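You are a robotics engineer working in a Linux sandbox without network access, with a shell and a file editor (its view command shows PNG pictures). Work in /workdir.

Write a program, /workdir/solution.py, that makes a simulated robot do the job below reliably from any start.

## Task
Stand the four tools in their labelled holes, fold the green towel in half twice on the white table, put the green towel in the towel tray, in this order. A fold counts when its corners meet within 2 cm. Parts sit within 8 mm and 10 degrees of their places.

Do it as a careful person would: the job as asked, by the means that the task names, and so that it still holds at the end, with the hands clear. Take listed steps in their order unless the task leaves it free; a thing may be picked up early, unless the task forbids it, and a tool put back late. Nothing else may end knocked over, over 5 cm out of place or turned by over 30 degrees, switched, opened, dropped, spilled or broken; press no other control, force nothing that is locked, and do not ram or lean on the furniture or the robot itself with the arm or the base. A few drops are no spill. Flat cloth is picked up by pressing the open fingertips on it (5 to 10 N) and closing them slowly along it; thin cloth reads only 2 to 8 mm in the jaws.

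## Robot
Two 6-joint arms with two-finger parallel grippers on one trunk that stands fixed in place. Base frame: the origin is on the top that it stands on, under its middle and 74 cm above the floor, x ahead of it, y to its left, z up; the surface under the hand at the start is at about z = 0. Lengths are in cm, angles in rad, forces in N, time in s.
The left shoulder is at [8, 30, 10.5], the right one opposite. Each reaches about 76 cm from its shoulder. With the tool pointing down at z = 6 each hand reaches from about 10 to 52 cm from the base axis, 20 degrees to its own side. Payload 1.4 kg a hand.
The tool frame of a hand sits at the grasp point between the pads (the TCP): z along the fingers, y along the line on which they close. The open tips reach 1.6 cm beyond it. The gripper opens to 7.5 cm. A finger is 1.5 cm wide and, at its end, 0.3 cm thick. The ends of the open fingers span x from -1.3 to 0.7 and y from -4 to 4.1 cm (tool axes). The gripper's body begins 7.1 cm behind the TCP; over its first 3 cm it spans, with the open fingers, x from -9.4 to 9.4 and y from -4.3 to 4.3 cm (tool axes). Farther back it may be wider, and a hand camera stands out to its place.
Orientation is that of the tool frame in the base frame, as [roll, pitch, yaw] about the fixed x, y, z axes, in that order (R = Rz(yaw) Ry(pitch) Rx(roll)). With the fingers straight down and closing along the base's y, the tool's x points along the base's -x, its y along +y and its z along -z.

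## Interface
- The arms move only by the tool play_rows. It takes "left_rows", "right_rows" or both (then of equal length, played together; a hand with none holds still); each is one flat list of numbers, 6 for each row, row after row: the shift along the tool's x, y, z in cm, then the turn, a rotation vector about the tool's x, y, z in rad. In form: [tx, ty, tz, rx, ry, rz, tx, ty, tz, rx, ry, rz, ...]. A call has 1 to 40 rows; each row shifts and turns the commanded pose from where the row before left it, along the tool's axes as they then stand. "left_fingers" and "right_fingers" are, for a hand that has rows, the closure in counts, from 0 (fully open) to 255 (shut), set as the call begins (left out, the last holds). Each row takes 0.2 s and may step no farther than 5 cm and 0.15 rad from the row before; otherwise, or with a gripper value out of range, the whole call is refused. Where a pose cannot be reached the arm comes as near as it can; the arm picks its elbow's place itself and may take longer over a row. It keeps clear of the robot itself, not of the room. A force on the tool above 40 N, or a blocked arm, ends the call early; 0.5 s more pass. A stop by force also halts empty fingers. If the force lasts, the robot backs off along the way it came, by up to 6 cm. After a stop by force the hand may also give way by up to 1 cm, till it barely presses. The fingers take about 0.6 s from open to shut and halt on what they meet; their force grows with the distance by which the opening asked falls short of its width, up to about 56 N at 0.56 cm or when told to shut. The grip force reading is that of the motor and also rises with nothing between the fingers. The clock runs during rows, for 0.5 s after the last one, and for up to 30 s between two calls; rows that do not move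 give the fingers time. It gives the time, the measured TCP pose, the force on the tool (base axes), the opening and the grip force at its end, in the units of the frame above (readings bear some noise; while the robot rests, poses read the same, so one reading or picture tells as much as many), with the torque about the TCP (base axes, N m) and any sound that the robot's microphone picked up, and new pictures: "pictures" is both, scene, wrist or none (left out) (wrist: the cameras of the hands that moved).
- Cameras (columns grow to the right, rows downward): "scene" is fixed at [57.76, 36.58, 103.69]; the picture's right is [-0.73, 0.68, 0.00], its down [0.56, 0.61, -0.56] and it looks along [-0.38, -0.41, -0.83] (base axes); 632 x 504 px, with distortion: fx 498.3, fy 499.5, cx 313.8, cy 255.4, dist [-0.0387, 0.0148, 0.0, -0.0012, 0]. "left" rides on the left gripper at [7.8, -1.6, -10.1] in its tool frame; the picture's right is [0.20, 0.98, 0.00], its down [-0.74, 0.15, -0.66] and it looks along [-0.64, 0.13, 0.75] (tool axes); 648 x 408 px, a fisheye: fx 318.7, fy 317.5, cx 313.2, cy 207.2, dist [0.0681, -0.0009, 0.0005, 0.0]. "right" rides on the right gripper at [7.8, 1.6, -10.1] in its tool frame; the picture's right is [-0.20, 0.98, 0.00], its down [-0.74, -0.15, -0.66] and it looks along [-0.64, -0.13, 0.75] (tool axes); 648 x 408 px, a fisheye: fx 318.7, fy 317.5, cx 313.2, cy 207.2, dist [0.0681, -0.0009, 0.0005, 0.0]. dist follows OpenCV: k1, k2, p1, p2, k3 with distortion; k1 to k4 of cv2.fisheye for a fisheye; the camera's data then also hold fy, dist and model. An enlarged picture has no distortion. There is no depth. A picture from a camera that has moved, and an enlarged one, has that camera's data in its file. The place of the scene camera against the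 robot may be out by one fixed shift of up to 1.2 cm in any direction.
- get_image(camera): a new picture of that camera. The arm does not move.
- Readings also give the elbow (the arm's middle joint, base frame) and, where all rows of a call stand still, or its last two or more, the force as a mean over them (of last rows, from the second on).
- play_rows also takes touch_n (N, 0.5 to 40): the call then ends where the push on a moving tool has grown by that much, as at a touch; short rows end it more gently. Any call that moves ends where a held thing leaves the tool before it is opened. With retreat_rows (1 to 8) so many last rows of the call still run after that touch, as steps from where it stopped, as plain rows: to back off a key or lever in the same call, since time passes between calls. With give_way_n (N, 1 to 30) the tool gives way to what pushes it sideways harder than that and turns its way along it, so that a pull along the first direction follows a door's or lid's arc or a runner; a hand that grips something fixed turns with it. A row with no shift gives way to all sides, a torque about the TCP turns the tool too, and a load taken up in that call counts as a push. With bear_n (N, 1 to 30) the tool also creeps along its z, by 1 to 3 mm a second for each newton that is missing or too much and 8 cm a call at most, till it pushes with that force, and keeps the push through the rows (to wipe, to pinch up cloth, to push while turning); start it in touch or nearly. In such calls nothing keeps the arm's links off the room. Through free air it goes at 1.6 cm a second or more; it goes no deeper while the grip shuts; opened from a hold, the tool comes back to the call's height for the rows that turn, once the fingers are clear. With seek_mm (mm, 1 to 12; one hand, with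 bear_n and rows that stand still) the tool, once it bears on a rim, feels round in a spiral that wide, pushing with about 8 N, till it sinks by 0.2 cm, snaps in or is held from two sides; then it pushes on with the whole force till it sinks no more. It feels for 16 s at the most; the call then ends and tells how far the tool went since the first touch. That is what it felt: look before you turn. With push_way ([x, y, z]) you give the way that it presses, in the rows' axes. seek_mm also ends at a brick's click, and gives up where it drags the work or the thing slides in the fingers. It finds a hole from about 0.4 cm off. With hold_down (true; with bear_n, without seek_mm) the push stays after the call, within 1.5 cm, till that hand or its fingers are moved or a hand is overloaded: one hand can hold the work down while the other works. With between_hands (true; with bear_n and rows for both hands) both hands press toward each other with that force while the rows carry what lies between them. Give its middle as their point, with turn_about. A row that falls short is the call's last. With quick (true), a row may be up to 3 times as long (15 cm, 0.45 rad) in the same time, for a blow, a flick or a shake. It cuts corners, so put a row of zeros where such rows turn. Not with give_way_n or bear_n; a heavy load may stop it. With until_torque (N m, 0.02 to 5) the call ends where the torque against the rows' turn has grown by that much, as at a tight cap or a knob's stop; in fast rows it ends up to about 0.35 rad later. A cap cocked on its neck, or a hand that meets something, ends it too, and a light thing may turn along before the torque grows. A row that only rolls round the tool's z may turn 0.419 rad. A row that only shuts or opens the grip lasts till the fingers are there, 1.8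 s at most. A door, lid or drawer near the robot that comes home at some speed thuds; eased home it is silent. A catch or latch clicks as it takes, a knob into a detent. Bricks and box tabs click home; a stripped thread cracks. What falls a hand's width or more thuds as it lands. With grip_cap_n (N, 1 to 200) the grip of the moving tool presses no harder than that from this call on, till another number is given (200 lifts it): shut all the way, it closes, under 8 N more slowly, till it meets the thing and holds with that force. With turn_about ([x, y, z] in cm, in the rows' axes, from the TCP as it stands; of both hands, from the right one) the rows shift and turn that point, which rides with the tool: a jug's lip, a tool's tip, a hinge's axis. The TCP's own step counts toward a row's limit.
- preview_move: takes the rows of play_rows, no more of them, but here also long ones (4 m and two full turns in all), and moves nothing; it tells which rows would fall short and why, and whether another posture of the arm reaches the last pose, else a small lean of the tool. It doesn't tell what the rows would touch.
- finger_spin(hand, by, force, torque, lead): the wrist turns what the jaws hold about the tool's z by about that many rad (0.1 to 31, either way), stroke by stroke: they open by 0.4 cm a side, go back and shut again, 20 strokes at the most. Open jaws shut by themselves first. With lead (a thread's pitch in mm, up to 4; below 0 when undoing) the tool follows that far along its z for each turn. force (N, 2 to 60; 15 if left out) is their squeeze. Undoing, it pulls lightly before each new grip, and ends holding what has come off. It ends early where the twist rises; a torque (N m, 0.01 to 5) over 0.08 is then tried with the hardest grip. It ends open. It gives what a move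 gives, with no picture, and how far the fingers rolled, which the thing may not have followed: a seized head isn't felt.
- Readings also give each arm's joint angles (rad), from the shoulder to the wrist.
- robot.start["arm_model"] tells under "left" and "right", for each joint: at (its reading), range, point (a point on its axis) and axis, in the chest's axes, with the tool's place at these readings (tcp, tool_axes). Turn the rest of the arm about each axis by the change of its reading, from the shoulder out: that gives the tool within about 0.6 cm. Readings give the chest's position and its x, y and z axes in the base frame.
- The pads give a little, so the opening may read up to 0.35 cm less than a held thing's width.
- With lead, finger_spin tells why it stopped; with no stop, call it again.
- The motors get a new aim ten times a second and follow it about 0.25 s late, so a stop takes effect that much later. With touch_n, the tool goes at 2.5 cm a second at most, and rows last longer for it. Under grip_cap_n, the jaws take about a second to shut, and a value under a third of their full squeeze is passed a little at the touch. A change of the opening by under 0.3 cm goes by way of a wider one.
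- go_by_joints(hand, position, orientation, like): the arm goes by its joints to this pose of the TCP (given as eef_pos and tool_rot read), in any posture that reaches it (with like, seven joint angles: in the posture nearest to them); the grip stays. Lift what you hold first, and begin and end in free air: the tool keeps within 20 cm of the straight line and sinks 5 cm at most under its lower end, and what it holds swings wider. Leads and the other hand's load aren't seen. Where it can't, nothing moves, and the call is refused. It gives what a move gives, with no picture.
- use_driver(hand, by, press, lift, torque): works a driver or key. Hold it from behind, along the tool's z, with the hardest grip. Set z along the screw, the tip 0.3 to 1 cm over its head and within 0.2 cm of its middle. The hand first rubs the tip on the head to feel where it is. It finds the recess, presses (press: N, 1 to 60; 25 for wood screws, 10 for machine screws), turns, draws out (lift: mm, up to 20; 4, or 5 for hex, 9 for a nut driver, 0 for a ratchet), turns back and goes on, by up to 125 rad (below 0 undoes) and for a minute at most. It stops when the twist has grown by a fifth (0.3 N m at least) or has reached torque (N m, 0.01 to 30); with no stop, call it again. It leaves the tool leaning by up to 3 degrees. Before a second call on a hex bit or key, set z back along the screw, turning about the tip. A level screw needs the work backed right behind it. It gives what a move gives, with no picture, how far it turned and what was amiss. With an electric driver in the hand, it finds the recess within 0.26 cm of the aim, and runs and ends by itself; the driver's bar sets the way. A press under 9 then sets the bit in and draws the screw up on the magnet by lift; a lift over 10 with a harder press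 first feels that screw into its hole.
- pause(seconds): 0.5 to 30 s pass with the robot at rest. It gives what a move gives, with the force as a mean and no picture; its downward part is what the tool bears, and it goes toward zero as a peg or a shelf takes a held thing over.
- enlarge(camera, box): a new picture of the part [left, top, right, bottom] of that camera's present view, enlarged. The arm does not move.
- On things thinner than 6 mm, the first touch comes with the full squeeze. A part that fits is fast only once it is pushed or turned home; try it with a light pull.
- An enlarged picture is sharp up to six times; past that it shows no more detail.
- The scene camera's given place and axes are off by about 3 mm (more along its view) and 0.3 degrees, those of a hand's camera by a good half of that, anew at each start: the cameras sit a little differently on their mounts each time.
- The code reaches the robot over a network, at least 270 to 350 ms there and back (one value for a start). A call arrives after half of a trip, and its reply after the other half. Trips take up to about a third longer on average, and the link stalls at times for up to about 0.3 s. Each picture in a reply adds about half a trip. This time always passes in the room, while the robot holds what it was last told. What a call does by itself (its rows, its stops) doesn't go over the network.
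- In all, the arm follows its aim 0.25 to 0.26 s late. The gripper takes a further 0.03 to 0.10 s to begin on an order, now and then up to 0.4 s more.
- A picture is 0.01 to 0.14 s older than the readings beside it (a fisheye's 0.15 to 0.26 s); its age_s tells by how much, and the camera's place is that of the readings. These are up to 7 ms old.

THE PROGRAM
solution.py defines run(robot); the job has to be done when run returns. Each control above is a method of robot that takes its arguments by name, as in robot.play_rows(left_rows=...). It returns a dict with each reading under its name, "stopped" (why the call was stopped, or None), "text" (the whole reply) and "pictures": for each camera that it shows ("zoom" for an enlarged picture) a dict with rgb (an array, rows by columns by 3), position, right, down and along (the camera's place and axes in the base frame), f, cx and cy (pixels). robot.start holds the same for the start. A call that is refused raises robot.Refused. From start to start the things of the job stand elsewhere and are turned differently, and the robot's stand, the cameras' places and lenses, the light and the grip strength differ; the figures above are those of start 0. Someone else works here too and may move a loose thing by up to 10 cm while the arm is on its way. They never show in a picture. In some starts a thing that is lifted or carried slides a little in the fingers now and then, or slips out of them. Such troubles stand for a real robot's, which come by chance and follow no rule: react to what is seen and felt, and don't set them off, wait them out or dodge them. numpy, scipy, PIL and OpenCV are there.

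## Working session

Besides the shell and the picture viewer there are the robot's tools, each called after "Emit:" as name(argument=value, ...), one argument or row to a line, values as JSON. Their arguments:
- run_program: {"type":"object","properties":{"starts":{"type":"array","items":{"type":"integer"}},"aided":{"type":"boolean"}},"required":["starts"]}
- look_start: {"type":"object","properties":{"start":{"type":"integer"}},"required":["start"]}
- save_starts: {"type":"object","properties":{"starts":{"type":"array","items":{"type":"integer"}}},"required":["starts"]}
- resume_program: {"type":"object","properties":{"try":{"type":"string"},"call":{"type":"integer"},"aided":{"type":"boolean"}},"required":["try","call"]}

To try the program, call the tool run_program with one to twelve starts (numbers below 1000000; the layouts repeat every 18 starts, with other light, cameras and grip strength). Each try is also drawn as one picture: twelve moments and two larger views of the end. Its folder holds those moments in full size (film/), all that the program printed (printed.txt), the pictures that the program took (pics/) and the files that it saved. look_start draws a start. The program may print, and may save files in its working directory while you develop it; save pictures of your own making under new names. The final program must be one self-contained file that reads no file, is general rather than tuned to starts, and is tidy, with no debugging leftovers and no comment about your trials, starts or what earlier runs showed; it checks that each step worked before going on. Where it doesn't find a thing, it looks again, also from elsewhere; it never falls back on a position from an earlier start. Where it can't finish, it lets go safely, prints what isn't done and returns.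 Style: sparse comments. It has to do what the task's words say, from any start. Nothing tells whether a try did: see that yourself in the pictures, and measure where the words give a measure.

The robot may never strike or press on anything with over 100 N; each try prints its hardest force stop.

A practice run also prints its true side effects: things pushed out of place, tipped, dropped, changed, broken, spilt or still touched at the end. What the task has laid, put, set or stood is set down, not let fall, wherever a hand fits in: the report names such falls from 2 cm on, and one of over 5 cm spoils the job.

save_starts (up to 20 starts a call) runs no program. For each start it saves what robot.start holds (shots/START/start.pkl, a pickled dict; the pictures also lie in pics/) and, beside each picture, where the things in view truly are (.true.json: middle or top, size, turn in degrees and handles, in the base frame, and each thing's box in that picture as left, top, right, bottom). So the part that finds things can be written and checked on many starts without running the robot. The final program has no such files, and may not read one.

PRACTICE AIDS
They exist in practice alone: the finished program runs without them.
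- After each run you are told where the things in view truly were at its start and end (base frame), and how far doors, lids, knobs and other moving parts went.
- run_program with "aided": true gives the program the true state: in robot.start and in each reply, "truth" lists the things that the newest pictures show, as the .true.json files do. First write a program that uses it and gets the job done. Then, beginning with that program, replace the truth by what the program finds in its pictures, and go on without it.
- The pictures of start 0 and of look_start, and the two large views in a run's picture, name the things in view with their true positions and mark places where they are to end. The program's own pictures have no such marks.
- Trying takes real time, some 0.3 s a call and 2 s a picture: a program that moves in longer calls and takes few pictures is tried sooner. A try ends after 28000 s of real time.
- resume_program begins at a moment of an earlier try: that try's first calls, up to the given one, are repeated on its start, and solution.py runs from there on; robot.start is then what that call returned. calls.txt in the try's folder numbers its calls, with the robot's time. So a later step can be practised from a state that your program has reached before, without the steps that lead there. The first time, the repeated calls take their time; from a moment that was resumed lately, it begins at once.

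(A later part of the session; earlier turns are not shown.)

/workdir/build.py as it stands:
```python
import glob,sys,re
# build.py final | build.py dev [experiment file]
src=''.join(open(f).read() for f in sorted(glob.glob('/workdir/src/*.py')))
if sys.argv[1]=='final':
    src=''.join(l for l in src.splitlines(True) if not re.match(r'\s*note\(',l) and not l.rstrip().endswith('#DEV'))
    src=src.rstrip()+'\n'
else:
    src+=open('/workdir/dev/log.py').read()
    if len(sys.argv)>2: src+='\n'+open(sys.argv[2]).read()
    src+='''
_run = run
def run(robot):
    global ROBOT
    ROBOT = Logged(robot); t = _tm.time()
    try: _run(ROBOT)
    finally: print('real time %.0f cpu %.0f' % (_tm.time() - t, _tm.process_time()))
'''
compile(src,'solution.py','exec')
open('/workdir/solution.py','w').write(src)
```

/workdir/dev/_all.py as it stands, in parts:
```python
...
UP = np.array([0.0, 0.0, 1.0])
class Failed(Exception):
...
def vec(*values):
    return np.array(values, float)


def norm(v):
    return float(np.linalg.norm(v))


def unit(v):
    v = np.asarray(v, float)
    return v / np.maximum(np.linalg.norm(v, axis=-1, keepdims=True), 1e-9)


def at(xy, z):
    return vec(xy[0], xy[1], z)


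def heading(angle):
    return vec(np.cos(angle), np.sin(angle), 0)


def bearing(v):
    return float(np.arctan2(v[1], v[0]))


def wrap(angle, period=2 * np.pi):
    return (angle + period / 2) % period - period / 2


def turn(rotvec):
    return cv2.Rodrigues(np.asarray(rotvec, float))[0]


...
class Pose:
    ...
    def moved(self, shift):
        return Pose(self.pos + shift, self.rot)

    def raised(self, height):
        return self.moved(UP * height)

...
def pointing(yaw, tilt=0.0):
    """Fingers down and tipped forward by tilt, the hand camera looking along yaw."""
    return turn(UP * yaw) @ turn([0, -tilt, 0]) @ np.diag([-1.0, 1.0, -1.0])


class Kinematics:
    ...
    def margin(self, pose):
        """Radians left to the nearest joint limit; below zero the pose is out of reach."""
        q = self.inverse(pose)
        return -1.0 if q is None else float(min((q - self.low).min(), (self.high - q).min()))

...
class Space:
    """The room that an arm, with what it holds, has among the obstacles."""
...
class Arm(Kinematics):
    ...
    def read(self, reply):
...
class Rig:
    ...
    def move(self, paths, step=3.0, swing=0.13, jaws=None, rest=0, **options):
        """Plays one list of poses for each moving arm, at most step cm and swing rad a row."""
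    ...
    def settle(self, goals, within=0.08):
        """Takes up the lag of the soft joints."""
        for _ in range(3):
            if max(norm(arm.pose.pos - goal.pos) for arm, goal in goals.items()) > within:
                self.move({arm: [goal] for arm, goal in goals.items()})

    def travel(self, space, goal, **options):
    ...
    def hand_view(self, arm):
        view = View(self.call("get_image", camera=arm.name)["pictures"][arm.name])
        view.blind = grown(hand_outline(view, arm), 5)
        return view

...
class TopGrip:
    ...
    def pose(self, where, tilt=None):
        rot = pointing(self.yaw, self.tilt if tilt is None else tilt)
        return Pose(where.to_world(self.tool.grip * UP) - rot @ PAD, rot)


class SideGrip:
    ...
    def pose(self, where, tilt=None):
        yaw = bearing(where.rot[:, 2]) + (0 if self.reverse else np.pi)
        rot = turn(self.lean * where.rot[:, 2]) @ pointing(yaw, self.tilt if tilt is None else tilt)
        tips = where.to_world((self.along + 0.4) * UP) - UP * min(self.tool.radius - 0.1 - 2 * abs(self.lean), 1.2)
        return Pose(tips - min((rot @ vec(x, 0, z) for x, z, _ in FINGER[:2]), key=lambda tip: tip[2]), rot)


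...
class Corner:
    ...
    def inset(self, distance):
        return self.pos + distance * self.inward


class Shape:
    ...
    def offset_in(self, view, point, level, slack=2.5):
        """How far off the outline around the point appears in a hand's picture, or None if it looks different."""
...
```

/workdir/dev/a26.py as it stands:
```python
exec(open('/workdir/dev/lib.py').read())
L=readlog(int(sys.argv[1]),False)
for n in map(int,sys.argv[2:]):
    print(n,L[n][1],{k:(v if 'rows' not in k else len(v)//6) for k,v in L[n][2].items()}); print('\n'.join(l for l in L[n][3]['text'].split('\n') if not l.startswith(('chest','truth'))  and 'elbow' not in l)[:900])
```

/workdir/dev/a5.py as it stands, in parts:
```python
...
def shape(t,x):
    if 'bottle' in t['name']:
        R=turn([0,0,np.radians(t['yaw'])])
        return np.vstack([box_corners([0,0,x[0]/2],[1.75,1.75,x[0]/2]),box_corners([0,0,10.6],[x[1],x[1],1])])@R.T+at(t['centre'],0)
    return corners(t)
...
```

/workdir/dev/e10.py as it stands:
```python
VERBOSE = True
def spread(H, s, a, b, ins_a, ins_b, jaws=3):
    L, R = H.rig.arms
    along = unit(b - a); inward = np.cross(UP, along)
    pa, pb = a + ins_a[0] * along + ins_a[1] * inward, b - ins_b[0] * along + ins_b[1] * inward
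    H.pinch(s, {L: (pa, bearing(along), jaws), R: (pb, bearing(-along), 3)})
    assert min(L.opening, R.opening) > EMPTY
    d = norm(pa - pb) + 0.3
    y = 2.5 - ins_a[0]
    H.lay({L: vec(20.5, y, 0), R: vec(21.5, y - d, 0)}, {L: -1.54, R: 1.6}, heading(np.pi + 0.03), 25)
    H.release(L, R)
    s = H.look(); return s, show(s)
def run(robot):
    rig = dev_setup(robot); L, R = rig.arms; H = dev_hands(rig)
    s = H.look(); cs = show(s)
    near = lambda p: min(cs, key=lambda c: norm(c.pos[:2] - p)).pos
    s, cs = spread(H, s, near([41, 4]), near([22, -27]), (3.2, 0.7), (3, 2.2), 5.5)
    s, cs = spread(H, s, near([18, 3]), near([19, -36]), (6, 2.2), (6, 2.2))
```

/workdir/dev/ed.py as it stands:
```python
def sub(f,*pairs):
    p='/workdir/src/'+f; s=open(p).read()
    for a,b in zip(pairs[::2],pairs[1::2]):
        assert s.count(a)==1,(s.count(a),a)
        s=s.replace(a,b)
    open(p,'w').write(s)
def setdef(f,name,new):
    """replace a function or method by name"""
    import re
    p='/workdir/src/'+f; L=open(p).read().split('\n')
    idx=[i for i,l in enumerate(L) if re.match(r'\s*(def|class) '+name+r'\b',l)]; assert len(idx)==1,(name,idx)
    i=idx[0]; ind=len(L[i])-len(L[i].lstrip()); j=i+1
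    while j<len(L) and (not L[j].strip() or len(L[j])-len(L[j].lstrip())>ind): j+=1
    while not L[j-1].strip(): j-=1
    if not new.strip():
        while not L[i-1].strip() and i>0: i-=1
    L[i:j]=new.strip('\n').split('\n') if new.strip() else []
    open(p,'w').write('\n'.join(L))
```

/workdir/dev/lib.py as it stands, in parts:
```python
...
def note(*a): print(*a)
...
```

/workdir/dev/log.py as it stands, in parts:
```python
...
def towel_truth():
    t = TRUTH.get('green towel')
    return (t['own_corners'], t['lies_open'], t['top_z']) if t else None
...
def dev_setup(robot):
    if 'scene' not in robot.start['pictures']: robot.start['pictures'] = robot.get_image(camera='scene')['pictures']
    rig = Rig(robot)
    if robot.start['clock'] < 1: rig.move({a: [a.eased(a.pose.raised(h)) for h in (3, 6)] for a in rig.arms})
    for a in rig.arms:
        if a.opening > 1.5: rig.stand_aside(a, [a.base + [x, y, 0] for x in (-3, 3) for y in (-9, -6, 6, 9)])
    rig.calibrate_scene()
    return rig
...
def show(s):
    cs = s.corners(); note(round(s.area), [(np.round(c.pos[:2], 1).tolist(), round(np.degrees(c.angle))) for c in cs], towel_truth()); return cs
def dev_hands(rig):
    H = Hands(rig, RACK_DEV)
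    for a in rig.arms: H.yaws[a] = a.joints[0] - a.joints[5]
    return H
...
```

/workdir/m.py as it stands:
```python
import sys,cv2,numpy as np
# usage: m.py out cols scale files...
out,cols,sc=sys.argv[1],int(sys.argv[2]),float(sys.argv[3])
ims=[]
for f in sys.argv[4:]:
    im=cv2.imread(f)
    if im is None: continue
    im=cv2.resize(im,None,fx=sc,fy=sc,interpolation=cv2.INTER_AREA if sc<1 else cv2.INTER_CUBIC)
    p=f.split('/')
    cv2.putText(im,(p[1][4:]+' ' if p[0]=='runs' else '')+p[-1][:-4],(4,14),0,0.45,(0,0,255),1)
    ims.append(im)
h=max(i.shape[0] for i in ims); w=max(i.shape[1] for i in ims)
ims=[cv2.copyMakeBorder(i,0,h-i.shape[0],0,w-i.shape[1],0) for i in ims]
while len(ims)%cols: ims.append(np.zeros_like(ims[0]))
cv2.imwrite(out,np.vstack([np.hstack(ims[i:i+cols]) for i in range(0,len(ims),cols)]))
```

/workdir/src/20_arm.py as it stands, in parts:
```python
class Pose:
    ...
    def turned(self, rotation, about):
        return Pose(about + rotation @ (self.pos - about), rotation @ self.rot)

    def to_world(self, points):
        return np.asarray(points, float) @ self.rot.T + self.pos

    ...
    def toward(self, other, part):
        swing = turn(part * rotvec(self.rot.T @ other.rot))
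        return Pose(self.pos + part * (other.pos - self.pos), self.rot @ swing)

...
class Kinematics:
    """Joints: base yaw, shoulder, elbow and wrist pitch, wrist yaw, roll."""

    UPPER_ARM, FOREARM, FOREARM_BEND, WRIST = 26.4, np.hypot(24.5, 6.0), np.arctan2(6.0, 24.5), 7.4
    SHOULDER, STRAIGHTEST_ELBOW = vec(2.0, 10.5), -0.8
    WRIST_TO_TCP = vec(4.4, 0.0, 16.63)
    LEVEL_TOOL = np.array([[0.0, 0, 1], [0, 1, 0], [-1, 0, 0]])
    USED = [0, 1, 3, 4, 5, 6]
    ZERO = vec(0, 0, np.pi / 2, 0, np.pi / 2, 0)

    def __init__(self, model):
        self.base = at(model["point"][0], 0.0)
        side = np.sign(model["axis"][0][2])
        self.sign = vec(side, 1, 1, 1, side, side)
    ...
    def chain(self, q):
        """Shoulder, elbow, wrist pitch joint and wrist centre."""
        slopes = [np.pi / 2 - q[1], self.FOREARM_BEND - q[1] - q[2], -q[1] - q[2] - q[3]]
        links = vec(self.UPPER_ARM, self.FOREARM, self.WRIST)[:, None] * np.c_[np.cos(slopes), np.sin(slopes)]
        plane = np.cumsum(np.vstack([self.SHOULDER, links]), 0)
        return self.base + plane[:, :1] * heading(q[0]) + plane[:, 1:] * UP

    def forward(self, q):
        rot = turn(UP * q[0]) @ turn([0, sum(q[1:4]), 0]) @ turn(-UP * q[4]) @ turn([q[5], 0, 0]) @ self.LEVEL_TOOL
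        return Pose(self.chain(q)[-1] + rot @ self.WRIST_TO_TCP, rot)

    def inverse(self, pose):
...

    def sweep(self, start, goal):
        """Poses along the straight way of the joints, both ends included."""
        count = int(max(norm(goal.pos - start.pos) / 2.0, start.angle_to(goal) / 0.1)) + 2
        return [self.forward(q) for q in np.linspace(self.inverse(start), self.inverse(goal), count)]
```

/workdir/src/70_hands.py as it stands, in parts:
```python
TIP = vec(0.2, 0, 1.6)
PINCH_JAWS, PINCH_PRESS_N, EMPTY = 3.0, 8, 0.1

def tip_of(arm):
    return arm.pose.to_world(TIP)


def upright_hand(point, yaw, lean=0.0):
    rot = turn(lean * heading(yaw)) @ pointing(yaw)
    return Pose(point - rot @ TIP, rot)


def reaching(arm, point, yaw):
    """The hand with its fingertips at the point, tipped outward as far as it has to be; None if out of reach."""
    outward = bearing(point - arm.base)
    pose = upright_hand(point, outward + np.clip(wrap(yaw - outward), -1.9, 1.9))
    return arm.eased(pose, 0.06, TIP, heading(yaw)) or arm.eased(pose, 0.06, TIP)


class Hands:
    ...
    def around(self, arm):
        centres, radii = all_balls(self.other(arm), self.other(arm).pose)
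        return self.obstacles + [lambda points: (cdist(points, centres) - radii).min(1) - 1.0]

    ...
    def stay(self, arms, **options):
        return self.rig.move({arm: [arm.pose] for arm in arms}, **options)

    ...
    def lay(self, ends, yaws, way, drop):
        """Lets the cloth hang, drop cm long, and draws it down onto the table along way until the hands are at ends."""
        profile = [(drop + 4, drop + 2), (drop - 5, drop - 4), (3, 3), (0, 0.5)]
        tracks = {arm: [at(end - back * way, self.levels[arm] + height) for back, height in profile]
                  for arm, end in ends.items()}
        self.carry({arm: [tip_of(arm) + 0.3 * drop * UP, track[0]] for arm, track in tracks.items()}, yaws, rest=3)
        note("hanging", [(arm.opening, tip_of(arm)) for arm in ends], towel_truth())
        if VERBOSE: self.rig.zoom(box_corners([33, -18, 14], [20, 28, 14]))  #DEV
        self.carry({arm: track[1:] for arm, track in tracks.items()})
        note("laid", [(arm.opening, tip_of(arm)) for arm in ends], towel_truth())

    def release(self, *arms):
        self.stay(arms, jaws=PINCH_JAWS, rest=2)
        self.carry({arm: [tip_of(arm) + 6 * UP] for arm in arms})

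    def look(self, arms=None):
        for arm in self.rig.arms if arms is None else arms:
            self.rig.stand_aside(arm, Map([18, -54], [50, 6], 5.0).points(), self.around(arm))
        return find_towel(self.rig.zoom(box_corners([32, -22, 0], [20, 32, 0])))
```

Emit:
resume_program(
  try="021_start4",
  call=206,
  aided=true,
)

```text
start 4: the program ran to its end; ended at 573 s after 59 calls; force stops 0; side effects: none; picture: runs/025_start4/film.png
truly, at the start (base frame, cm): plate cleaner bottle middle [26.1, -28.1, 5.8], turned 116.0 degrees; bed glue tube middle [33.8, -38.1, 4.6], turned 105.0 degrees; nozzle needle tube middle [26.3, -47.2, 3.7], turned 93.0 degrees; nozzle brush middle [32.8, -53.0, 1.0], turned -110.0 degrees; green towel middle [26.6, -9.2, 1.6], its own corners [[21.3, -13.7, 0.1], [30.3, -19.5, 1.0], [28.5, 3.7, 0.1], [23.9, 1.1, 0.1]], 24% lying open; white table top [15.5, -14.0, 0.0], turned -90.0 degrees; tray top [30.0, 16.4, 0.4], turned 87.0 degrees; red motor plug middle [35.3, 43.8, 0.6], turned -180.0 degrees; towel tray middle [30.0, 16.4, 1.3], turned 87.0 degrees; blue motor plug middle [40.0, 48.8, 0.6], turned -180.0 degrees; green motor plug middle [25.9, 44.8, 0.6], turned -180.0 degrees; yellow motor plug middle [30.6, 49.8, 0.6], turned -180.0 degrees
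truly, at the end (base frame, cm): plate cleaner bottle middle [15.6, -53.2, 6.2], turned 45.0 degrees; bed glue tube middle [15.5, -48.3, 5.0], turned 55.0 degrees; nozzle needle tube middle [15.6, -43.8, 4.1], turned 63.0 degrees; nozzle brush middle [15.4, -39.3, 6.9], turned -17.0 degrees; green towel middle [37.5, -19.9, 0.5], its own corners [[22.2, -27.3, 0.1], [45.6, -42.3, 0.1], [22.6, -15.9, 0.1], [42.4, 3.7, 1.9]], 56% lying open; white table top [15.5, -14.0, 0.0], turned -90.0 degrees; tray top [30.0, 16.4, 0.4], turned 87.0 degrees; towel tray middle [30.0, 16.4, 1.3], turned 87.0 degrees; green motor plug middle [25.9, 44.8, 0.6], turned -180.0 degrees; red motor plug middle [35.3, 43.8, 0.6], turned -180.0 degrees; yellow motor plug middle [30.6, 49.8, 0.6], turned -180.0 degrees; blue motor plug middle [40.0, 48.8, 0.6], turned -180.0 degrees
2 0.01] [0.006, 0.007, 0.032, -0.036, -0.004, 0.004]
-1 0 [ 0.07  0.15 -0.05] [-0.36  0.84  9.09] [0.1  0.02 0.03] [0.005, 0.009, 0.034, -0.05, -0.002, 0.004]
-1 3 [-0.41  0.45  0.06] [0.05 0.68 1.5 ] [ 0.02 -0.02  0.01] [0.003, 0.004, 0.036, -0.029, -0.009, 0.004]
-1 0 [ 0.21 -0.04 -0.11] [-0.13  2.2  15.13] [ 0.16  0.01 -0.04] [0.006, 0.007, 0.039, -0.066, 0.009, 0.009]
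-1 3 [ 0.08 -0.    0.04] [0.06 0.05 0.17] [0.03 0.02 0.02] [0.006, 0.005, 0.036, -0.057, 0.01, 0.009]
1 0 [ 0.18 -0.04 -0.05] [-0.66  1.36  8.52] [ 0.04 -0.05  0.  ] [0.006, 0.007, 0.037, -0.062, 0.009, 0.009]
1 3 [ 0.18 -0.02  0.05] [ 0.29 -0.02  0.21] [-0.05 -0.02  0.  ] [0.008, 0.005, 0.036, -0.061, 0.012, 0.011]
1 0 [ 0.19 -0.03  0.01] [-1.28  1.06  1.75] [-0.02  0.02  0.  ] [0.006, 0.009, 0.034, -0.057, 0.009, 0.009]
1 3 [-0.03  0.08  0.01] [-0.74  0.94  2.66] [ 0.   -0.02  0.02] [0.006, 0.009, 0.032, -0.047, 0.007, 0.009]
1.5 0 [-0.14  0.17  0.82] [ 0.18  0.09 -0.94] [-0.01 -0.01 -0.03] [0.005, 0.004, 0.004, 0.0, 0.005, 0.009]
1.5 3 [-0.1   0.18  0.86] [-0.5   0.2  -0.67] [ 0.    0.   -0.04] [0.006, 0.005, 0.002, 0.0, 0.005, 0.011]
[42 538s] route 0 0 0 2.581
-1.3 0 [0.04 0.   0.11] [-0.02  1.32  7.4 ] [ 0.   -0.03  0.  ] [-0.003, 0.016, 0.022, -0.04, -0.002, -0.001]
-1.3 3 [ 0.57 -0.34  0.16] [1.1  0.49 6.18] [ 0.01 -0.01 -0.01] [-0.003, 0.015, 0.024, -0.039, 0.031, -0.003]
-0.3 0 [ 0.1  -0.    0.09] [-0.34  0.8   9.49] [ 0.03 -0.04  0.  ] [-0.006, 0.016, 0.024, -0.042, -0.004, -0.005]
-0.3 3 [ 0.68 -0.39  0.15] [ 1.71 -0.02  9.52] [ 0.04  0.   -0.04] [-0.005, 0.011, 0.027, -0.044, 0.036, -0.007]
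-0.3 0 [0.07 0.03 0.06] [ 0.16  1.04 12.61] [-0.01 -0.04  0.02] [-0.003, 0.011, 0.029, -0.047, -0.002, -0.005]
-0.3 3 [ 0.57 -0.33  0.12] [ 0.56 -0.81 11.37] [0.08 0.   0.01] [-0.006, 0.011, 0.027, -0.044, 0.028, -0.008]
0.3 0 [-0.04  0.1   0.1 ] [-1.09  0.29  7.94] [ 0.03 -0.02  0.01] [0.001, 0.011, 0.027, -0.046, -0.004, 0.0]
0.3 3 [ 0.54 -0.3   0.13] [ 0.71 -0.39  8.78] [ 0.06  0.04 -0.04] [-0.008, 0.009, 0.027, -0.044, 0.024, -0.008]
0.3 0 [-0.   0.1  0.1] [-0.28  1.33  4.91] [-0.01 -0.01  0.  ] [-0.003, 0.009, 0.027, -0.047, -0.007, -0.001]
0.3 3 [ 0.47 -0.24  0.16] [1.27 0.1  6.1 ] [0.05 0.01 0.01] [-0.008, 0.008, 0.029, -0.046, 0.019, -0.003]
1.3 0 [ 0.04 -0.43  0.57] [-0.48 -0.76 -0.81] [-0.04 -0.03  0.01] [-0.006, 0.009, 0.013, -0.009, 0.007, -0.003]
1.3 3 [ 0.09 -0.37  0.67] [ 0.32  0.84 -0.3 ] [-0.04 -0.06  0.  ] [-0.008, 0.002, 0.013, -0.009, 0.007, -0.001]
real time 104 cpu 1
```

```bash
cd /workdir; sed -n 5,20p runs/025_start4/printed.txt; python3 dev/a26.py 25 12 | grep -v '^left_\|^right_\|^chest' | cut -c1-300
```

```text
-1.5 0 [0.17 0.03 0.11] [ 1.73 -0.8   3.7 ] [0.09 0.03 0.04] [0.001, 0.007, 0.025, -0.036, -0.005, 0.002]
-1.5 3 [-0.38  0.37  0.12] [ 0.75 -0.01  3.63] [ 0.04 -0.04  0.03] [0.004, 0.007, 0.025, -0.012, -0.002, 0.005]
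-1 0 [ 0.17 -0.04  0.04] [-0.09  0.94  5.93] [ 0.03 -0.06 -0.01] [0.002, -0.007, 0.053, -0.064, 0.007, 0.005]
-1 3 [-0.1   0.15  0.15] [0.18 0.14 0.78] [-0.01 -0.01 -0.01] [0.006, -0.009, 0.051, -0.05, 0.007, 0.007]
-1 0 [-0.    0.06 -0.03] [ 0.66  0.56 10.68] [ 0.12 -0.03  0.03] [0.004, -0.007, 0.054, -0.059, 0.009, 0.009]
-1 3 [-0.59  0.52 -0.03] [-1.08  1.97  9.94] [ 0.05 -0.07  0.01] [0.008, -0.014, 0.067, -0.043, 0.003, 0.014]
1 0 [0.07 0.07 0.01] [-2.91  1.81  3.35] [-0.03 -0.01  0.  ] [0.008, -0.01, 0.06, -0.066, 0.014, 0.007]
1 3 [0.08 0.13 0.14] [ 0.57 -0.21  0.35] [-0.01 -0.01  0.  ] [0.009, -0.012, 0.06, -0.063, 0.016, 0.009]
1 0 [0.1  0.03 0.09] [-2.    1.44  1.86] [ 0.   -0.02  0.  ] [0.004, -0.005, 0.046, -0.054, 0.005, 0.007]
1 3 [-0.29  0.4   0.1 ] [-2.31  1.71  2.07] [ 0.01 -0.07  0.02] [0.004, -0.002, 0.039, -0.028, -0.002, 0.007]
1.5 0 [0.08 0.26 1.08] [-1.77  1.15 -0.62] [-0.05 -0.01  0.01] [0.004, -0.002, 0.0, -0.0, -0.004, 0.007]
1.5 3 [0.13 0.24 0.97] [0.29 0.01 0.19] [-0.03 -0.01 -0.02] [0.006, 0.004, -0.003, 0.002, -0.002, 0.007]
[23 502s] route 0 0 0 1.505
-1.5 0 [ 0.18  0.06 -0.02] [ 0.36 -0.19  3.05] [0.06 0.   0.01] [0.005, 0.014, 0.025, -0.045, 0.0, 0.002]
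-1.5 3 [-0.2   0.35  0.04] [-0.03  0.16  3.18] [0.08 0.02 0.01] [0.006, 0.007, 0.032, -0.036, -0.004, 0.004]
-1 0 [ 0.07  0.15 -0.05] [-0.36  0.84  9.09] [0.1  0.02 0.03] [0.005, 0.009, 0.034, -0.05, -0.002, 0.004]
12 play_rows {'right_rows': 5, 'right_fingers': 200}
clock: 480.1
right joints allow a turn about the tool's z of: [3.491, -0.698]
```

```bash
cd /workdir
python3 - <<'E'
exec(open('dev/ed.py').read())
sub('20_arm.py','''    def sweep(self''','''    def braced(self, pose, force):
        """What to command so that the soft shoulder and elbow hold the pose while it presses down with this force."""
        q = self.inverse(pose)
        levers = (pose.pos - self.chain(q)[:2]) @ heading(q[0])
        return self.forward(q + np.r_[0, force * levers / self.STIFFNESS, 0, 0, 0])

    def sweep(self''','''    SHOULDER, STRAIGHTEST_ELBOW = vec(2.0, 10.5), -0.8
''','''    SHOULDER, STRAIGHTEST_ELBOW, STIFFNESS = vec(2.0, 10.5), -0.8, 8000.0
''')
sub('70_hands.py','PINCH_JAWS, PINCH_PRESS_N, EMPTY = 3.0, 8, 0.1','PINCH_JAWS, PINCH_PRESS_N, EMPTY = 4.5, 8, 0.1')
setdef('70_hands.py','pinch','''
    def pinch(self, shape, spots):
        rig, aims = self.rig, {}
        for arm, (point, yaw) in spots.items():
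            self.yaws[arm] = yaw
            space = Space(arm, self.around(arm), max(PINCH_JAWS, arm.opening))
            rig.travel(space, reaching(arm, point + 5 * UP, yaw), jaws=PINCH_JAWS, rest=1)
        for arm, (point, yaw) in spots.items():
            offset = shape.offset_in(rig.hand_view(arm), point, self.levels[arm] + 0.1)
            if offset is None:
                raise Failed("the towel is no longer as it was")
            aims[arm] = upright_hand(at(point + offset, self.levels[arm] + 1.2), yaw)
        rig.move({arm: [aim] for arm, aim in aims.items()}, step=1.2)
        rig.settle(aims, 0.2)
        braces = {arm: arm.braced(aim, PINCH_PRESS_N) for arm, aim in aims.items()}
        rig.move({arm: [aim] * 4 + [aim.toward(Pose(at(braces[arm].pos, aim.pos[2]), braces[arm].rot), part)
                                    for part in np.linspace(0, 1, 8)] for arm, aim in aims.items()},
                 rest=2, bear_n=PINCH_PRESS_N)
        self.level_fingers(spots)
        for arm in spots:
            self.levels[arm] = np.clip(tip_of(arm)[2] - 0.1, -1.2, 1.2)
            note("touch", arm.name, tip_of(arm) - aims[arm].to_world(TIP), np.degrees(arm.pose.rot[2, :2]), arm.force)
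        self.stay(spots, rest=3, bear_n=PINCH_PRESS_N, jaws=0, grip_cap_n=7)
        note("shut", [(arm.opening, tip_of(arm) - aims[arm].to_world(TIP), np.degrees(arm.pose.rot[2, :2])) for arm in spots])
        self.stay(spots, jaws=0, grip_cap_n=200)
        rig.move({arm: [Pose(arm.pose.pos + aim.pos - braces[arm].pos + UP, aim.rot @ braces[arm].rot.T @ arm.pose.rot)]
                  for arm, aim in aims.items()}, step=1.2)
        note("pinched", [(arm.opening, tip_of(arm) - aims[arm].to_world(TIP)) for arm in spots], towel_truth())

    def level_fingers(self, arms):
        """Leans each pressing hand until its torque shows that both fingertips bear."""
        leans = dict.fromkeys(arms, 0.0)
        for _ in range(7):
            goals = {}
            for arm in arms:
                ridge = heading(self.yaws[arm])
                torque = arm.torque - np.cross(tip_of(arm) - arm.pose.pos, arm.force) / 100
                share = 200 * (torque @ ridge) / (arm.opening * max(arm.force[2], 4))
                note("  share", arm.name, share, np.degrees(arm.pose.rot[2, 1]), arm.force[2]) if VERBOSE else 0
                if abs(share) > 0.5 and not 0 < abs(leans[arm]) < 0.012:
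                    leans[arm] = np.sign(share) * (abs(leans[arm]) / (2 if share * leans[arm] < 0 else 1) or 0.035)
                    goals[arm] = arm.pose.turned(turn(leans[arm] * ridge), tip_of(arm))
            if not goals:
                return
            self.rig.move({arm: [goals.get(arm, arm.pose)] for arm in arms}, rest=2, bear_n=PINCH_PRESS_N)
''')
s=open('dev/e10.py').read()
s=s.replace("(pa, bearing(along), jaws)","(pa, bearing(along))").replace("(pb, bearing(-along), 3)","(pb, bearing(-along))").replace("(3, 2.2)","(3, 3)").replace("(6, 2.2)","(6, 3)")
open('dev/e10.py','w').write(s)
E
python3 build.py dev dev/e10.py
```

```text
(no output)
```

Emit:
resume_program(
  try="021_start4",
  call=206,
  aided=true,
)

```text
start 4: the program crashed; ended at 522 s after 28 calls; force stops 0; side effects: none; picture: runs/026_start4/film.png
truly, at the start (base frame, cm): plate cleaner bottle middle [26.1, -28.1, 5.8], turned 116.0 degrees; bed glue tube middle [33.8, -38.1, 4.6], turned 105.0 degrees; nozzle needle tube middle [26.3, -47.2, 3.7], turned 93.0 degrees; nozzle brush middle [32.8, -53.0, 1.0], turned -110.0 degrees; green towel middle [26.6, -9.2, 1.6], its own corners [[21.3, -13.7, 0.1], [30.3, -19.5, 1.0], [28.5, 3.7, 0.1], [23.9, 1.1, 0.1]], 24% lying open; white table top [15.5, -14.0, 0.0], turned -90.0 degrees; tray top [30.0, 16.4, 0.4], turned 87.0 degrees; red motor plug middle [35.3, 43.8, 0.6], turned -180.0 degrees; towel tray middle [30.0, 16.4, 1.3], turned 87.0 degrees; blue motor plug middle [40.0, 48.8, 0.6], turned -180.0 degrees; green motor plug middle [25.9, 44.8, 0.6], turned -180.0 degrees; yellow motor plug middle [30.6, 49.8, 0.6], turned -180.0 degrees
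truly, at the end (base frame, cm): plate cleaner bottle middle [15.6, -53.2, 6.2], turned 45.0 degrees; bed glue tube middle [15.5, -48.3, 5.0], turned 55.0 degrees; nozzle needle tube middle [15.6, -43.8, 4.1], turned 63.0 degrees; nozzle brush middle [15.4, -39.3, 6.9], turned -17.0 degrees; green towel middle [31.9, -16.2, 0.7], its own corners [[19.5, -34.1, 0.1], [44.7, -35.0, 0.1], [40.5, 3.2, 0.4], [20.7, 0.9, 0.1]], 73% lying open; white table top [15.5, -14.0, 0.0], turned -90.0 degrees; tray top [30.0, 16.4, 0.4], turned 87.0 degrees; towel tray middle [30.0, 16.4, 1.3], turned 87.0 degrees
27 7.48
[15 486s]   share right 0.741 0.263 9.85
[16 487s]   share left 0.082 2.611 8.61
[16 487s]   share right -0.026 0.492 8.82
[16 487s] touch left [ 0.1  -0.13 -1.1 ] [0.4  2.61] [-2.68  0.71  8.61]
[16 487s] touch right [-0.03 -0.08 -1.18] [0.69 0.49] [-0.28  1.08  8.82]
[17 492s] shut [(0.74, array([ 0.9 , -0.6 , -1.06]), array([0.52, 4.78])), (0.32, array([-0.29, -0.15, -1.19]), array([1.2 , 0.61]))]
[19 495s] pinched [(0.3, array([ 0.65, -0.46, -0.08])), (0.26, array([-0.06, -0.05, -0.68]))] ([[24.1, -28.4, 0.4], [43.8, -41.7, 0.1], [22.6, -15.5, 0.1], [41.5, 2.7, 1.1]], 0.51, 2.8)
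[20 500s] hanging [(0.3, array([49.59,  0.11, 25.55])), (0.26, array([ 50.13, -30.15,  27.07]))] ([[49.0, -33.4, 25.8], [51.2, -31.7, 2.9], [46.2, 1.5, 3.5], [48.9, 2.2, 24.5]], 0.16, 28.4)
[22 506s] laid [(0.3, array([21.81, -1.69,  1.08])), (0.31, array([ 22.61, -31.24,   0.3 ]))] ([[20.7, -34.3, 0.4], [44.7, -35.0, 0.1], [40.5, 3.2, 0.4], [21.1, 0.8, 1.1]], 0.7, 3.4)
[24 509s] route 0 0 0 3.471
[25 513s] route 0 0 0 0.677
[27 517s] 842 [([20.0, -34.0], 86), ([44.6, -34.6], 93), ([40.4, 3.0], 94), ([20.9, 0.7], 72)] ([[19.5, -34.1, 0.1], [44.7, -35.0, 0.1], [40.5, 3.2, 0.4], [20.7, 0.9, 0.1]], 0.73, 3.7)
[27 517s] route 0 0 0 3.765
[28 522s] route 7 0 4 -2.543
real time 103 cpu 2
Traceback (most recent call last):
  File "solution.py", line 1464, in run
    try: _run(ROBOT)
         ~~~~^^^^^^^
  File "solution.py", line 1458, in run
    s, cs = spread(H, s, near([18, 3]), near([19, -36]), (6, 3), (6, 3))
            ~~~~~~^^^^^^^^^^^^^^^^^^^^^^^^^^^^^^^^^^^^^^^^^^^^^^^^^^^^^^
  File "solution.py", line 1446, in spread
    H.pinch(s, {L: (pa, bearing(along)), R: (pb, bearing(-along))})
    ~~~~~~~^^^^^^^^^^^^^^^^^^^^^^^^^^^^^^^^^^^^^^^^^^^^^^^^^^^^^^^^
  File "solution.py", line 1315, in pinch
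    rig.travel(space, reaching(arm, point + 5 * UP, yaw), jaws=PINCH_JAWS, rest=1)
    ~~~~~~~~~~^^^^^^^^^^^^^^^^^^^^^^^^^^^^^^^^^^^^^^^^^^^^^^^^^^^^^^^^^^^^^^^^^^^^
  File "solution.py", line 580, in travel
    reply = self.go(space.arm, *space.route(goal), **options)
                                ~~~~~~~~~~~^^^^^^
  File "solution.py", line 512, in route
    raise Failed(f"no clear way for the {arm.name} hand")
<run_path>.Failed: no clear way for the right hand
```

```bash
cd /workdir; grep share runs/026_start4/printed.txt; python3 m.py v/m.png 2 1 $(ls runs/026_start4/pics/*zoom.png | tail -2)
```

```text
[12 481s]   share left 0.817 0.206 6.84
[12 481s]   share right 0.991 0.206 9.43
[13 483s]   share left 0.775 1.982 8.94
[13 483s]   share right -1.418 1.294 9.75
[14 484s]   share left -1.366 3.984 9.68
[14 484s]   share right -0.643 1.008 9.53
[15 486s]   share left -1.029 3.527 7.48
[15 486s]   share right 0.741 0.263 9.85
[16 487s]   share left 0.082 2.611 8.61
[16 487s]   share right -0.026 0.492 8.82
```

View /workdir/v/m.png

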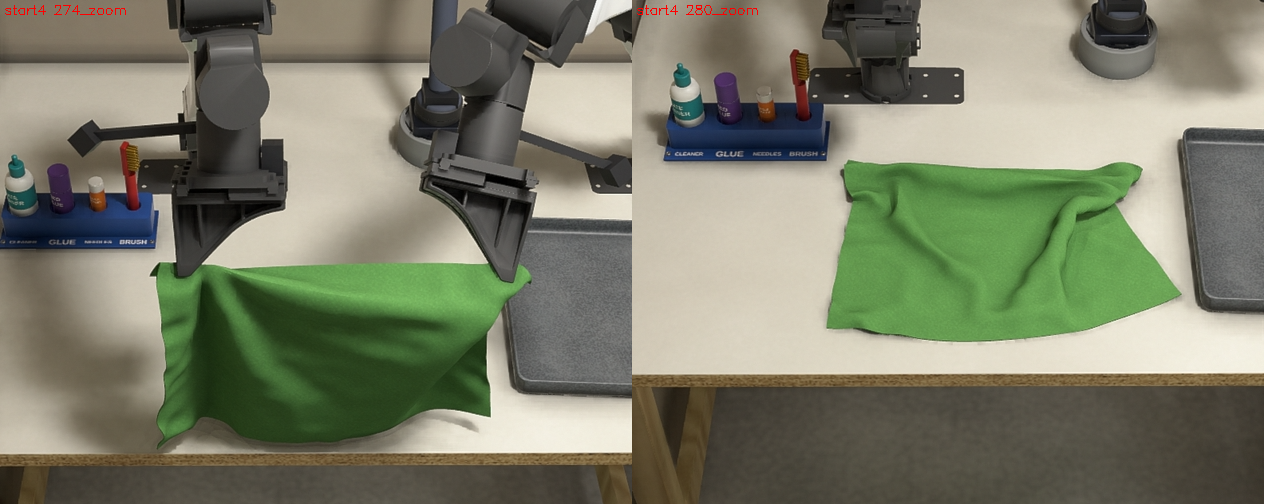

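```bash
cd /workdir; python3 - <<'E'
s=open('dev/e10.py').read()
s=s.replace("d = norm(pa - pb) + 0.3","d = 38.5 - ins_a[0] - ins_b[0] + 2.0").replace("(6, 3), (6, 3)","(5, 3), (4, 3)")
open('dev/e10.py','w').write(s)
exec(open('dev/ed.py').read())
sub('70_hands.py','note("hanging", [(arm.opening, tip_of(arm)) for','note("hanging", [(arm.opening, tip_of(arm), arm.force) for')
E
python3 build.py dev dev/e10.py
```

```text
(no output)
```

Emit:
resume_program(
  try="021_start4",
  call=206,
  aided=true,
)

```text
start 4: the program ran to its end; ended at 569 s after 47 calls; force stops 0; side effects: none; picture: runs/027_start4/film.png
truly, at the start (base frame, cm): plate cleaner bottle middle [26.1, -28.1, 5.8], turned 116.0 degrees; bed glue tube middle [33.8, -38.1, 4.6], turned 105.0 degrees; nozzle needle tube middle [26.3, -47.2, 3.7], turned 93.0 degrees; nozzle brush middle [32.8, -53.0, 1.0], turned -110.0 degrees; green towel middle [26.6, -9.2, 1.6], its own corners [[21.3, -13.7, 0.1], [30.3, -19.5, 1.0], [28.5, 3.7, 0.1], [23.9, 1.1, 0.1]], 24% lying open; white table top [15.5, -14.0, 0.0], turned -90.0 degrees; tray top [30.0, 16.4, 0.4], turned 87.0 degrees; red motor plug middle [35.3, 43.8, 0.6], turned -180.0 degrees; towel tray middle [30.0, 16.4, 1.3], turned 87.0 degrees; blue motor plug middle [40.0, 48.8, 0.6], turned -180.0 degrees; green motor plug middle [25.9, 44.8, 0.6], turned -180.0 degrees; yellow motor plug middle [30.6, 49.8, 0.6], turned -180.0 degrees
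truly, at the end (base frame, cm): plate cleaner bottle middle [15.6, -53.2, 6.2], turned 45.0 degrees; bed glue tube middle [15.5, -48.3, 5.0], turned 55.0 degrees; nozzle needle tube middle [15.6, -43.8, 4.1], turned 63.0 degrees; nozzle brush middle [15.4, -39.3, 6.9], turned -17.0 degrees; green towel middle [30.0, -19.5, 0.7], its own corners [[21.8, -35.9, 0.1], [45.7, -35.8, 0.1], [35.0, -4.0, 0.5], [22.0, -3.5, 1.0]], 68% lying open; white table top [15.5, -14.0, 0.0], turned -90.0 degrees; tray top [30.0, 16.4, 0.4], turned 87.0 degrees; towel tray middle [30.0, 16.4, 1.3], turned 87.0 degrees; green motor plug middle [25.9, 44.8, 0.6], turned -180.0 degrees; red motor plug middle [35.3, 43.8, 0.6], turned -180.0 degrees; yellow motor plug middle [30.6, 49.8, 0.6], turned -180.0 degrees
eft [ 0.3  -0.1  -1.08] [0.52 2.1 ] [ 0.11 -2.07  9.98]
[16 487s] touch right [ 0.01  0.09 -1.2 ] [0.   0.38] [1.86 1.35 9.38]
[17 492s] shut [(0.59, array([ 1.14, -0.65, -1.05]), array([0.57, 4.61])), (0.31, array([-0.36,  0.05, -1.2 ]), array([0.52, 0.78]))]
[19 495s] pinched [(0.33, array([ 0.68, -0.25, -0.72])), (0.24, array([ 0.05,  0.17, -0.54]))] ([[24.2, -28.1, 1.3], [42.9, -41.9, 0.1], [22.7, -15.3, 0.1], [41.7, 2.7, 0.5]], 0.51, 3.0)
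[20 501s] hanging [(0.33, array([49.32, -1.36, 26.59]), array([-2.08,  0.31, -2.64])), (0.24, array([ 50.43, -32.62,  26.66]), array([-2.73,  2.37, -2.63]))] ([[48.5, -35.4, 26.0], [54.0, -36.2, 3.1], [48.0, 0.4, 3.5], [48.6, 0.3, 25.4]], 0.12, 27.8)
[22 506s] laid [(0.31, array([22.11, -3.57,  0.87])), (0.24, array([ 21.92, -34.86,   0.4 ]))] ([[20.2, -37.5, 1.0], [45.0, -38.1, 0.1], [43.2, 1.4, 0.3], [21.2, -1.5, 0.7]], 0.78, 2.6)
[24 510s] route 0 0 0 3.318
[25 513s] route 0 0 0 0.15
[27 518s] 964 [([17.3, -34.3], 98), ([44.6, -37.5], 94), ([43.5, 1.4], 98), ([20.3, 0.0], 68)] ([[17.0, -34.5, 0.1], [44.7, -37.9, 0.1], [43.9, 1.7, 0.4], [19.8, 0.2, 0.1]], 0.83, 2.9)
[27 518s] route 0 0 0 3.782
[28 523s] route 0 0 0 0.216
[30 528s] match [0.2 0. ] 0.941
[31 528s] match [0.3 1. ] 0.986
[36 538s]   share left 0.193 0.607 8.01
[36 538s]   share right 0.281 -0.206 8.72
[36 538s] touch left [ 0.13 -0.13 -0.87] [-0.29  0.61] [-0.49 -1.13  8.01]
[36 538s] touch right [ 0.09  0.   -1.04] [ 0.   -0.21] [0.6  1.25 8.72]
[37 542s] shut [(1.05, array([ 0.38,  0.04, -0.9 ]), array([0.11, 1.12])), (1.24, array([-0.06, -0.22, -1.05]), array([0.8 , 0.15]))]
[39 545s] pinched [(0.29, array([ 0.46, -0.27, -0.53])), (0.24, array([-0.03, -0.08, -0.34]))] ([[19.4, -34.7, 0.5], [43.3, -37.5, 0.1], [43.5, 2.1, 0.3], [22.5, -1.7, 0.1]], 0.76, 2.8)
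[40 551s] hanging [(0.3, array([48.78, -4.31, 26.92]), array([-1.92, -1.48, -2.36])), (0.24, array([ 50.55, -30.99,  26.82]), array([-1.37,  4.03, -1.29]))] ([[48.8, -34.7, 23.8], [53.1, -34.5, 2.9], [42.9, -1.8, 6.2], [48.3, -1.7, 23.8]], 0.13, 28.1)
[42 556s] laid [(0.3, array([22.55, -6.72,  1.61])), (0.24, array([ 22.2 , -33.36,   0.44]))] ([[21.9, -35.4, 0.1], [45.7, -35.7, 0.1], [35.0, -4.0, 0.5], [21.8, -3.9, 0.1]], 0.63, 3.6)
[44 560s] route 0 0 0 3.362
[45 563s] route 0 0 0 0.187
[47 568s] 808 [([20.1, -38.2], 121), ([45.4, -35.6], 93), ([35.0, -4.3], 100), ([19.1, -3.1], 79)] ([[21.8, -35.9, 0.1], [45.7, -35.8, 0.1], [35.0, -4.0, 0.5], [22.0, -3.5, 1.0]], 0.68, 3.8)
real time 191 cpu 2
```

```bash
cd /workdir; python3 m.py v/m.png 2 1 $(ls runs/027_start4/pics/*zoom.png | tail -4)
```

```text
(no output)
```

View /workdir/v/m.png

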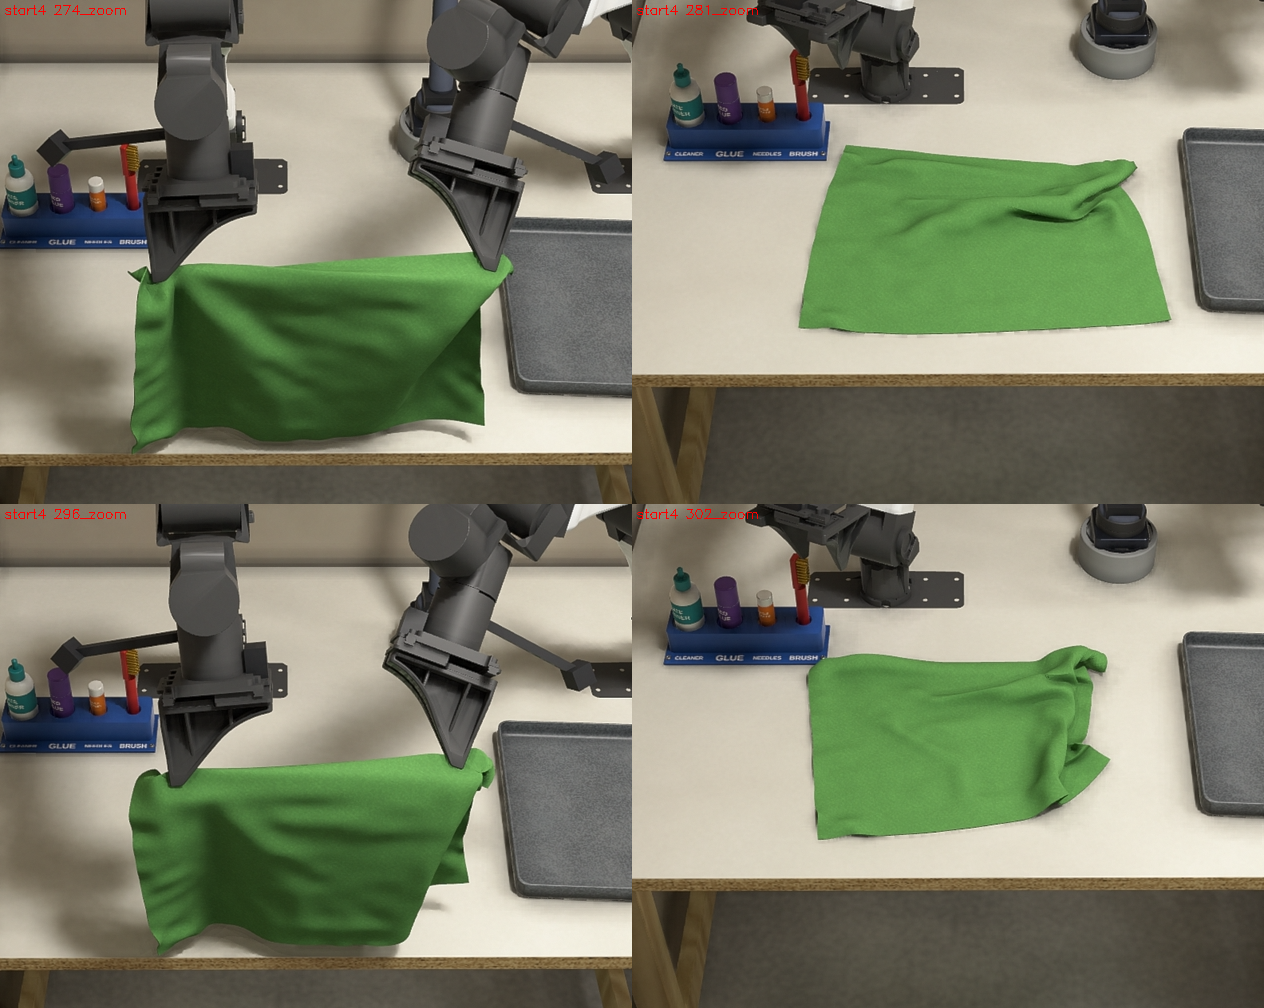

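```bash
cd /workdir
python3 - <<'E'
exec(open('dev/ed.py').read())
setdef('70_hands.py','upright_hand','''
def hand_at(point, yaw, tilt=0.0):
    rot = pointing(yaw, tilt)
    return Pose(point - rot @ TIP, rot)


def pinching(arm, point, yaw):
    """The most upright hand that has both fingertips on the table at the point; None if there is none."""
    poses = (hand_at(point, yaw, tilt) for tilt in sorted(np.linspace(-0.45, 0.45, 31), key=abs))
    return next((pose for pose in poses if min(arm.margin(pose), arm.margin(pose.raised(1.5))) > 0.08), None)


def drawn_back(pose, height):
    """The hand moved along its fingers until its tips are at this height."""
    return pose.moved(pose.rot[:, 2] * (height - pose.to_world(TIP)[2]) / pose.rot[2, 2])
''')
sub('70_hands.py','pose = upright_hand(point, outward','pose = hand_at(point, outward',
'''aims[arm] = upright_hand(at(point + offset, self.levels[arm] + 1.2), yaw)''',
'''aims[arm] = drawn_back(pinching(arm, at(point + offset, self.levels[arm]), yaw), self.levels[arm] + 1.2)''',
'''        rig.move({arm: [aim] * 4 + [aim.toward(Pose(at(braces[arm].pos, aim.pos[2]), braces[arm].rot), part)
                                    for part in np.linspace(0, 1, 8)] for arm, aim in aims.items()},
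''','''        rig.move({arm: [aim] * 4 + [aim.toward(drawn_back(braces[arm], aim.to_world(TIP)[2]), part)
                                    for part in np.linspace(0, 1, 8)] for arm, aim in aims.items()},
''')
E
cat > dev/e13.py <<'E'
VERBOSE = True
def run(robot):
    rig = dev_setup(robot); L, R = rig.arms; H = dev_hands(rig)
    H.lay({L: vec(14, 1, 0), R: vec(26, -40.5, 0)}, H.yaws, heading(np.pi + 0.2), 21)
    H.release(L, R)
    s = H.look(); cs = show(s)
    near = lambda p: min(cs, key=lambda c: norm(c.pos[:2] - p))
    a, b = near([40, -5]), near([25, -44]); along = unit(b.pos - a.pos)
    ya = bearing(a.inward) + np.pi / 2; ya = -1.0 + wrap(ya + 1.0, np.pi); yb = bearing(-along)
    H.pinch(s, {L: (a.inset(3.2), ya), R: (b.inset(3.0), yb)})
    assert min(L.opening, R.opening) > EMPTY
    dy = -np.pi / 2 - bearing(along)
    H.lay({L: vec(43, 0.5, 0), R: vec(46, -34.5, 0)}, {L: ya + dy, R: yb + dy}, heading(0.08), 24)
    H.release(L, R)
    s = H.look(); cs = show(s)
    a, b = near([18, 3]).pos, near([20, -37]).pos; along = unit(b - a); inward = np.cross(UP, along)
    H.pinch(s, {L: (a + 1.5 * along + 3 * inward, bearing(along)), R: (b - 1.5 * along + 3 * inward, bearing(-along))})
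    assert min(L.opening, R.opening) > EMPTY
    H.lay({L: vec(20, 1, 0), R: vec(23, -35.5, 0)}, {L: -1.49, R: 1.65}, heading(np.pi + 0.08), 25)
    H.release(L, R)
    s = H.look(); cs = show(s)
E
python3 build.py dev dev/e13.py
```

```text
(no output)
```

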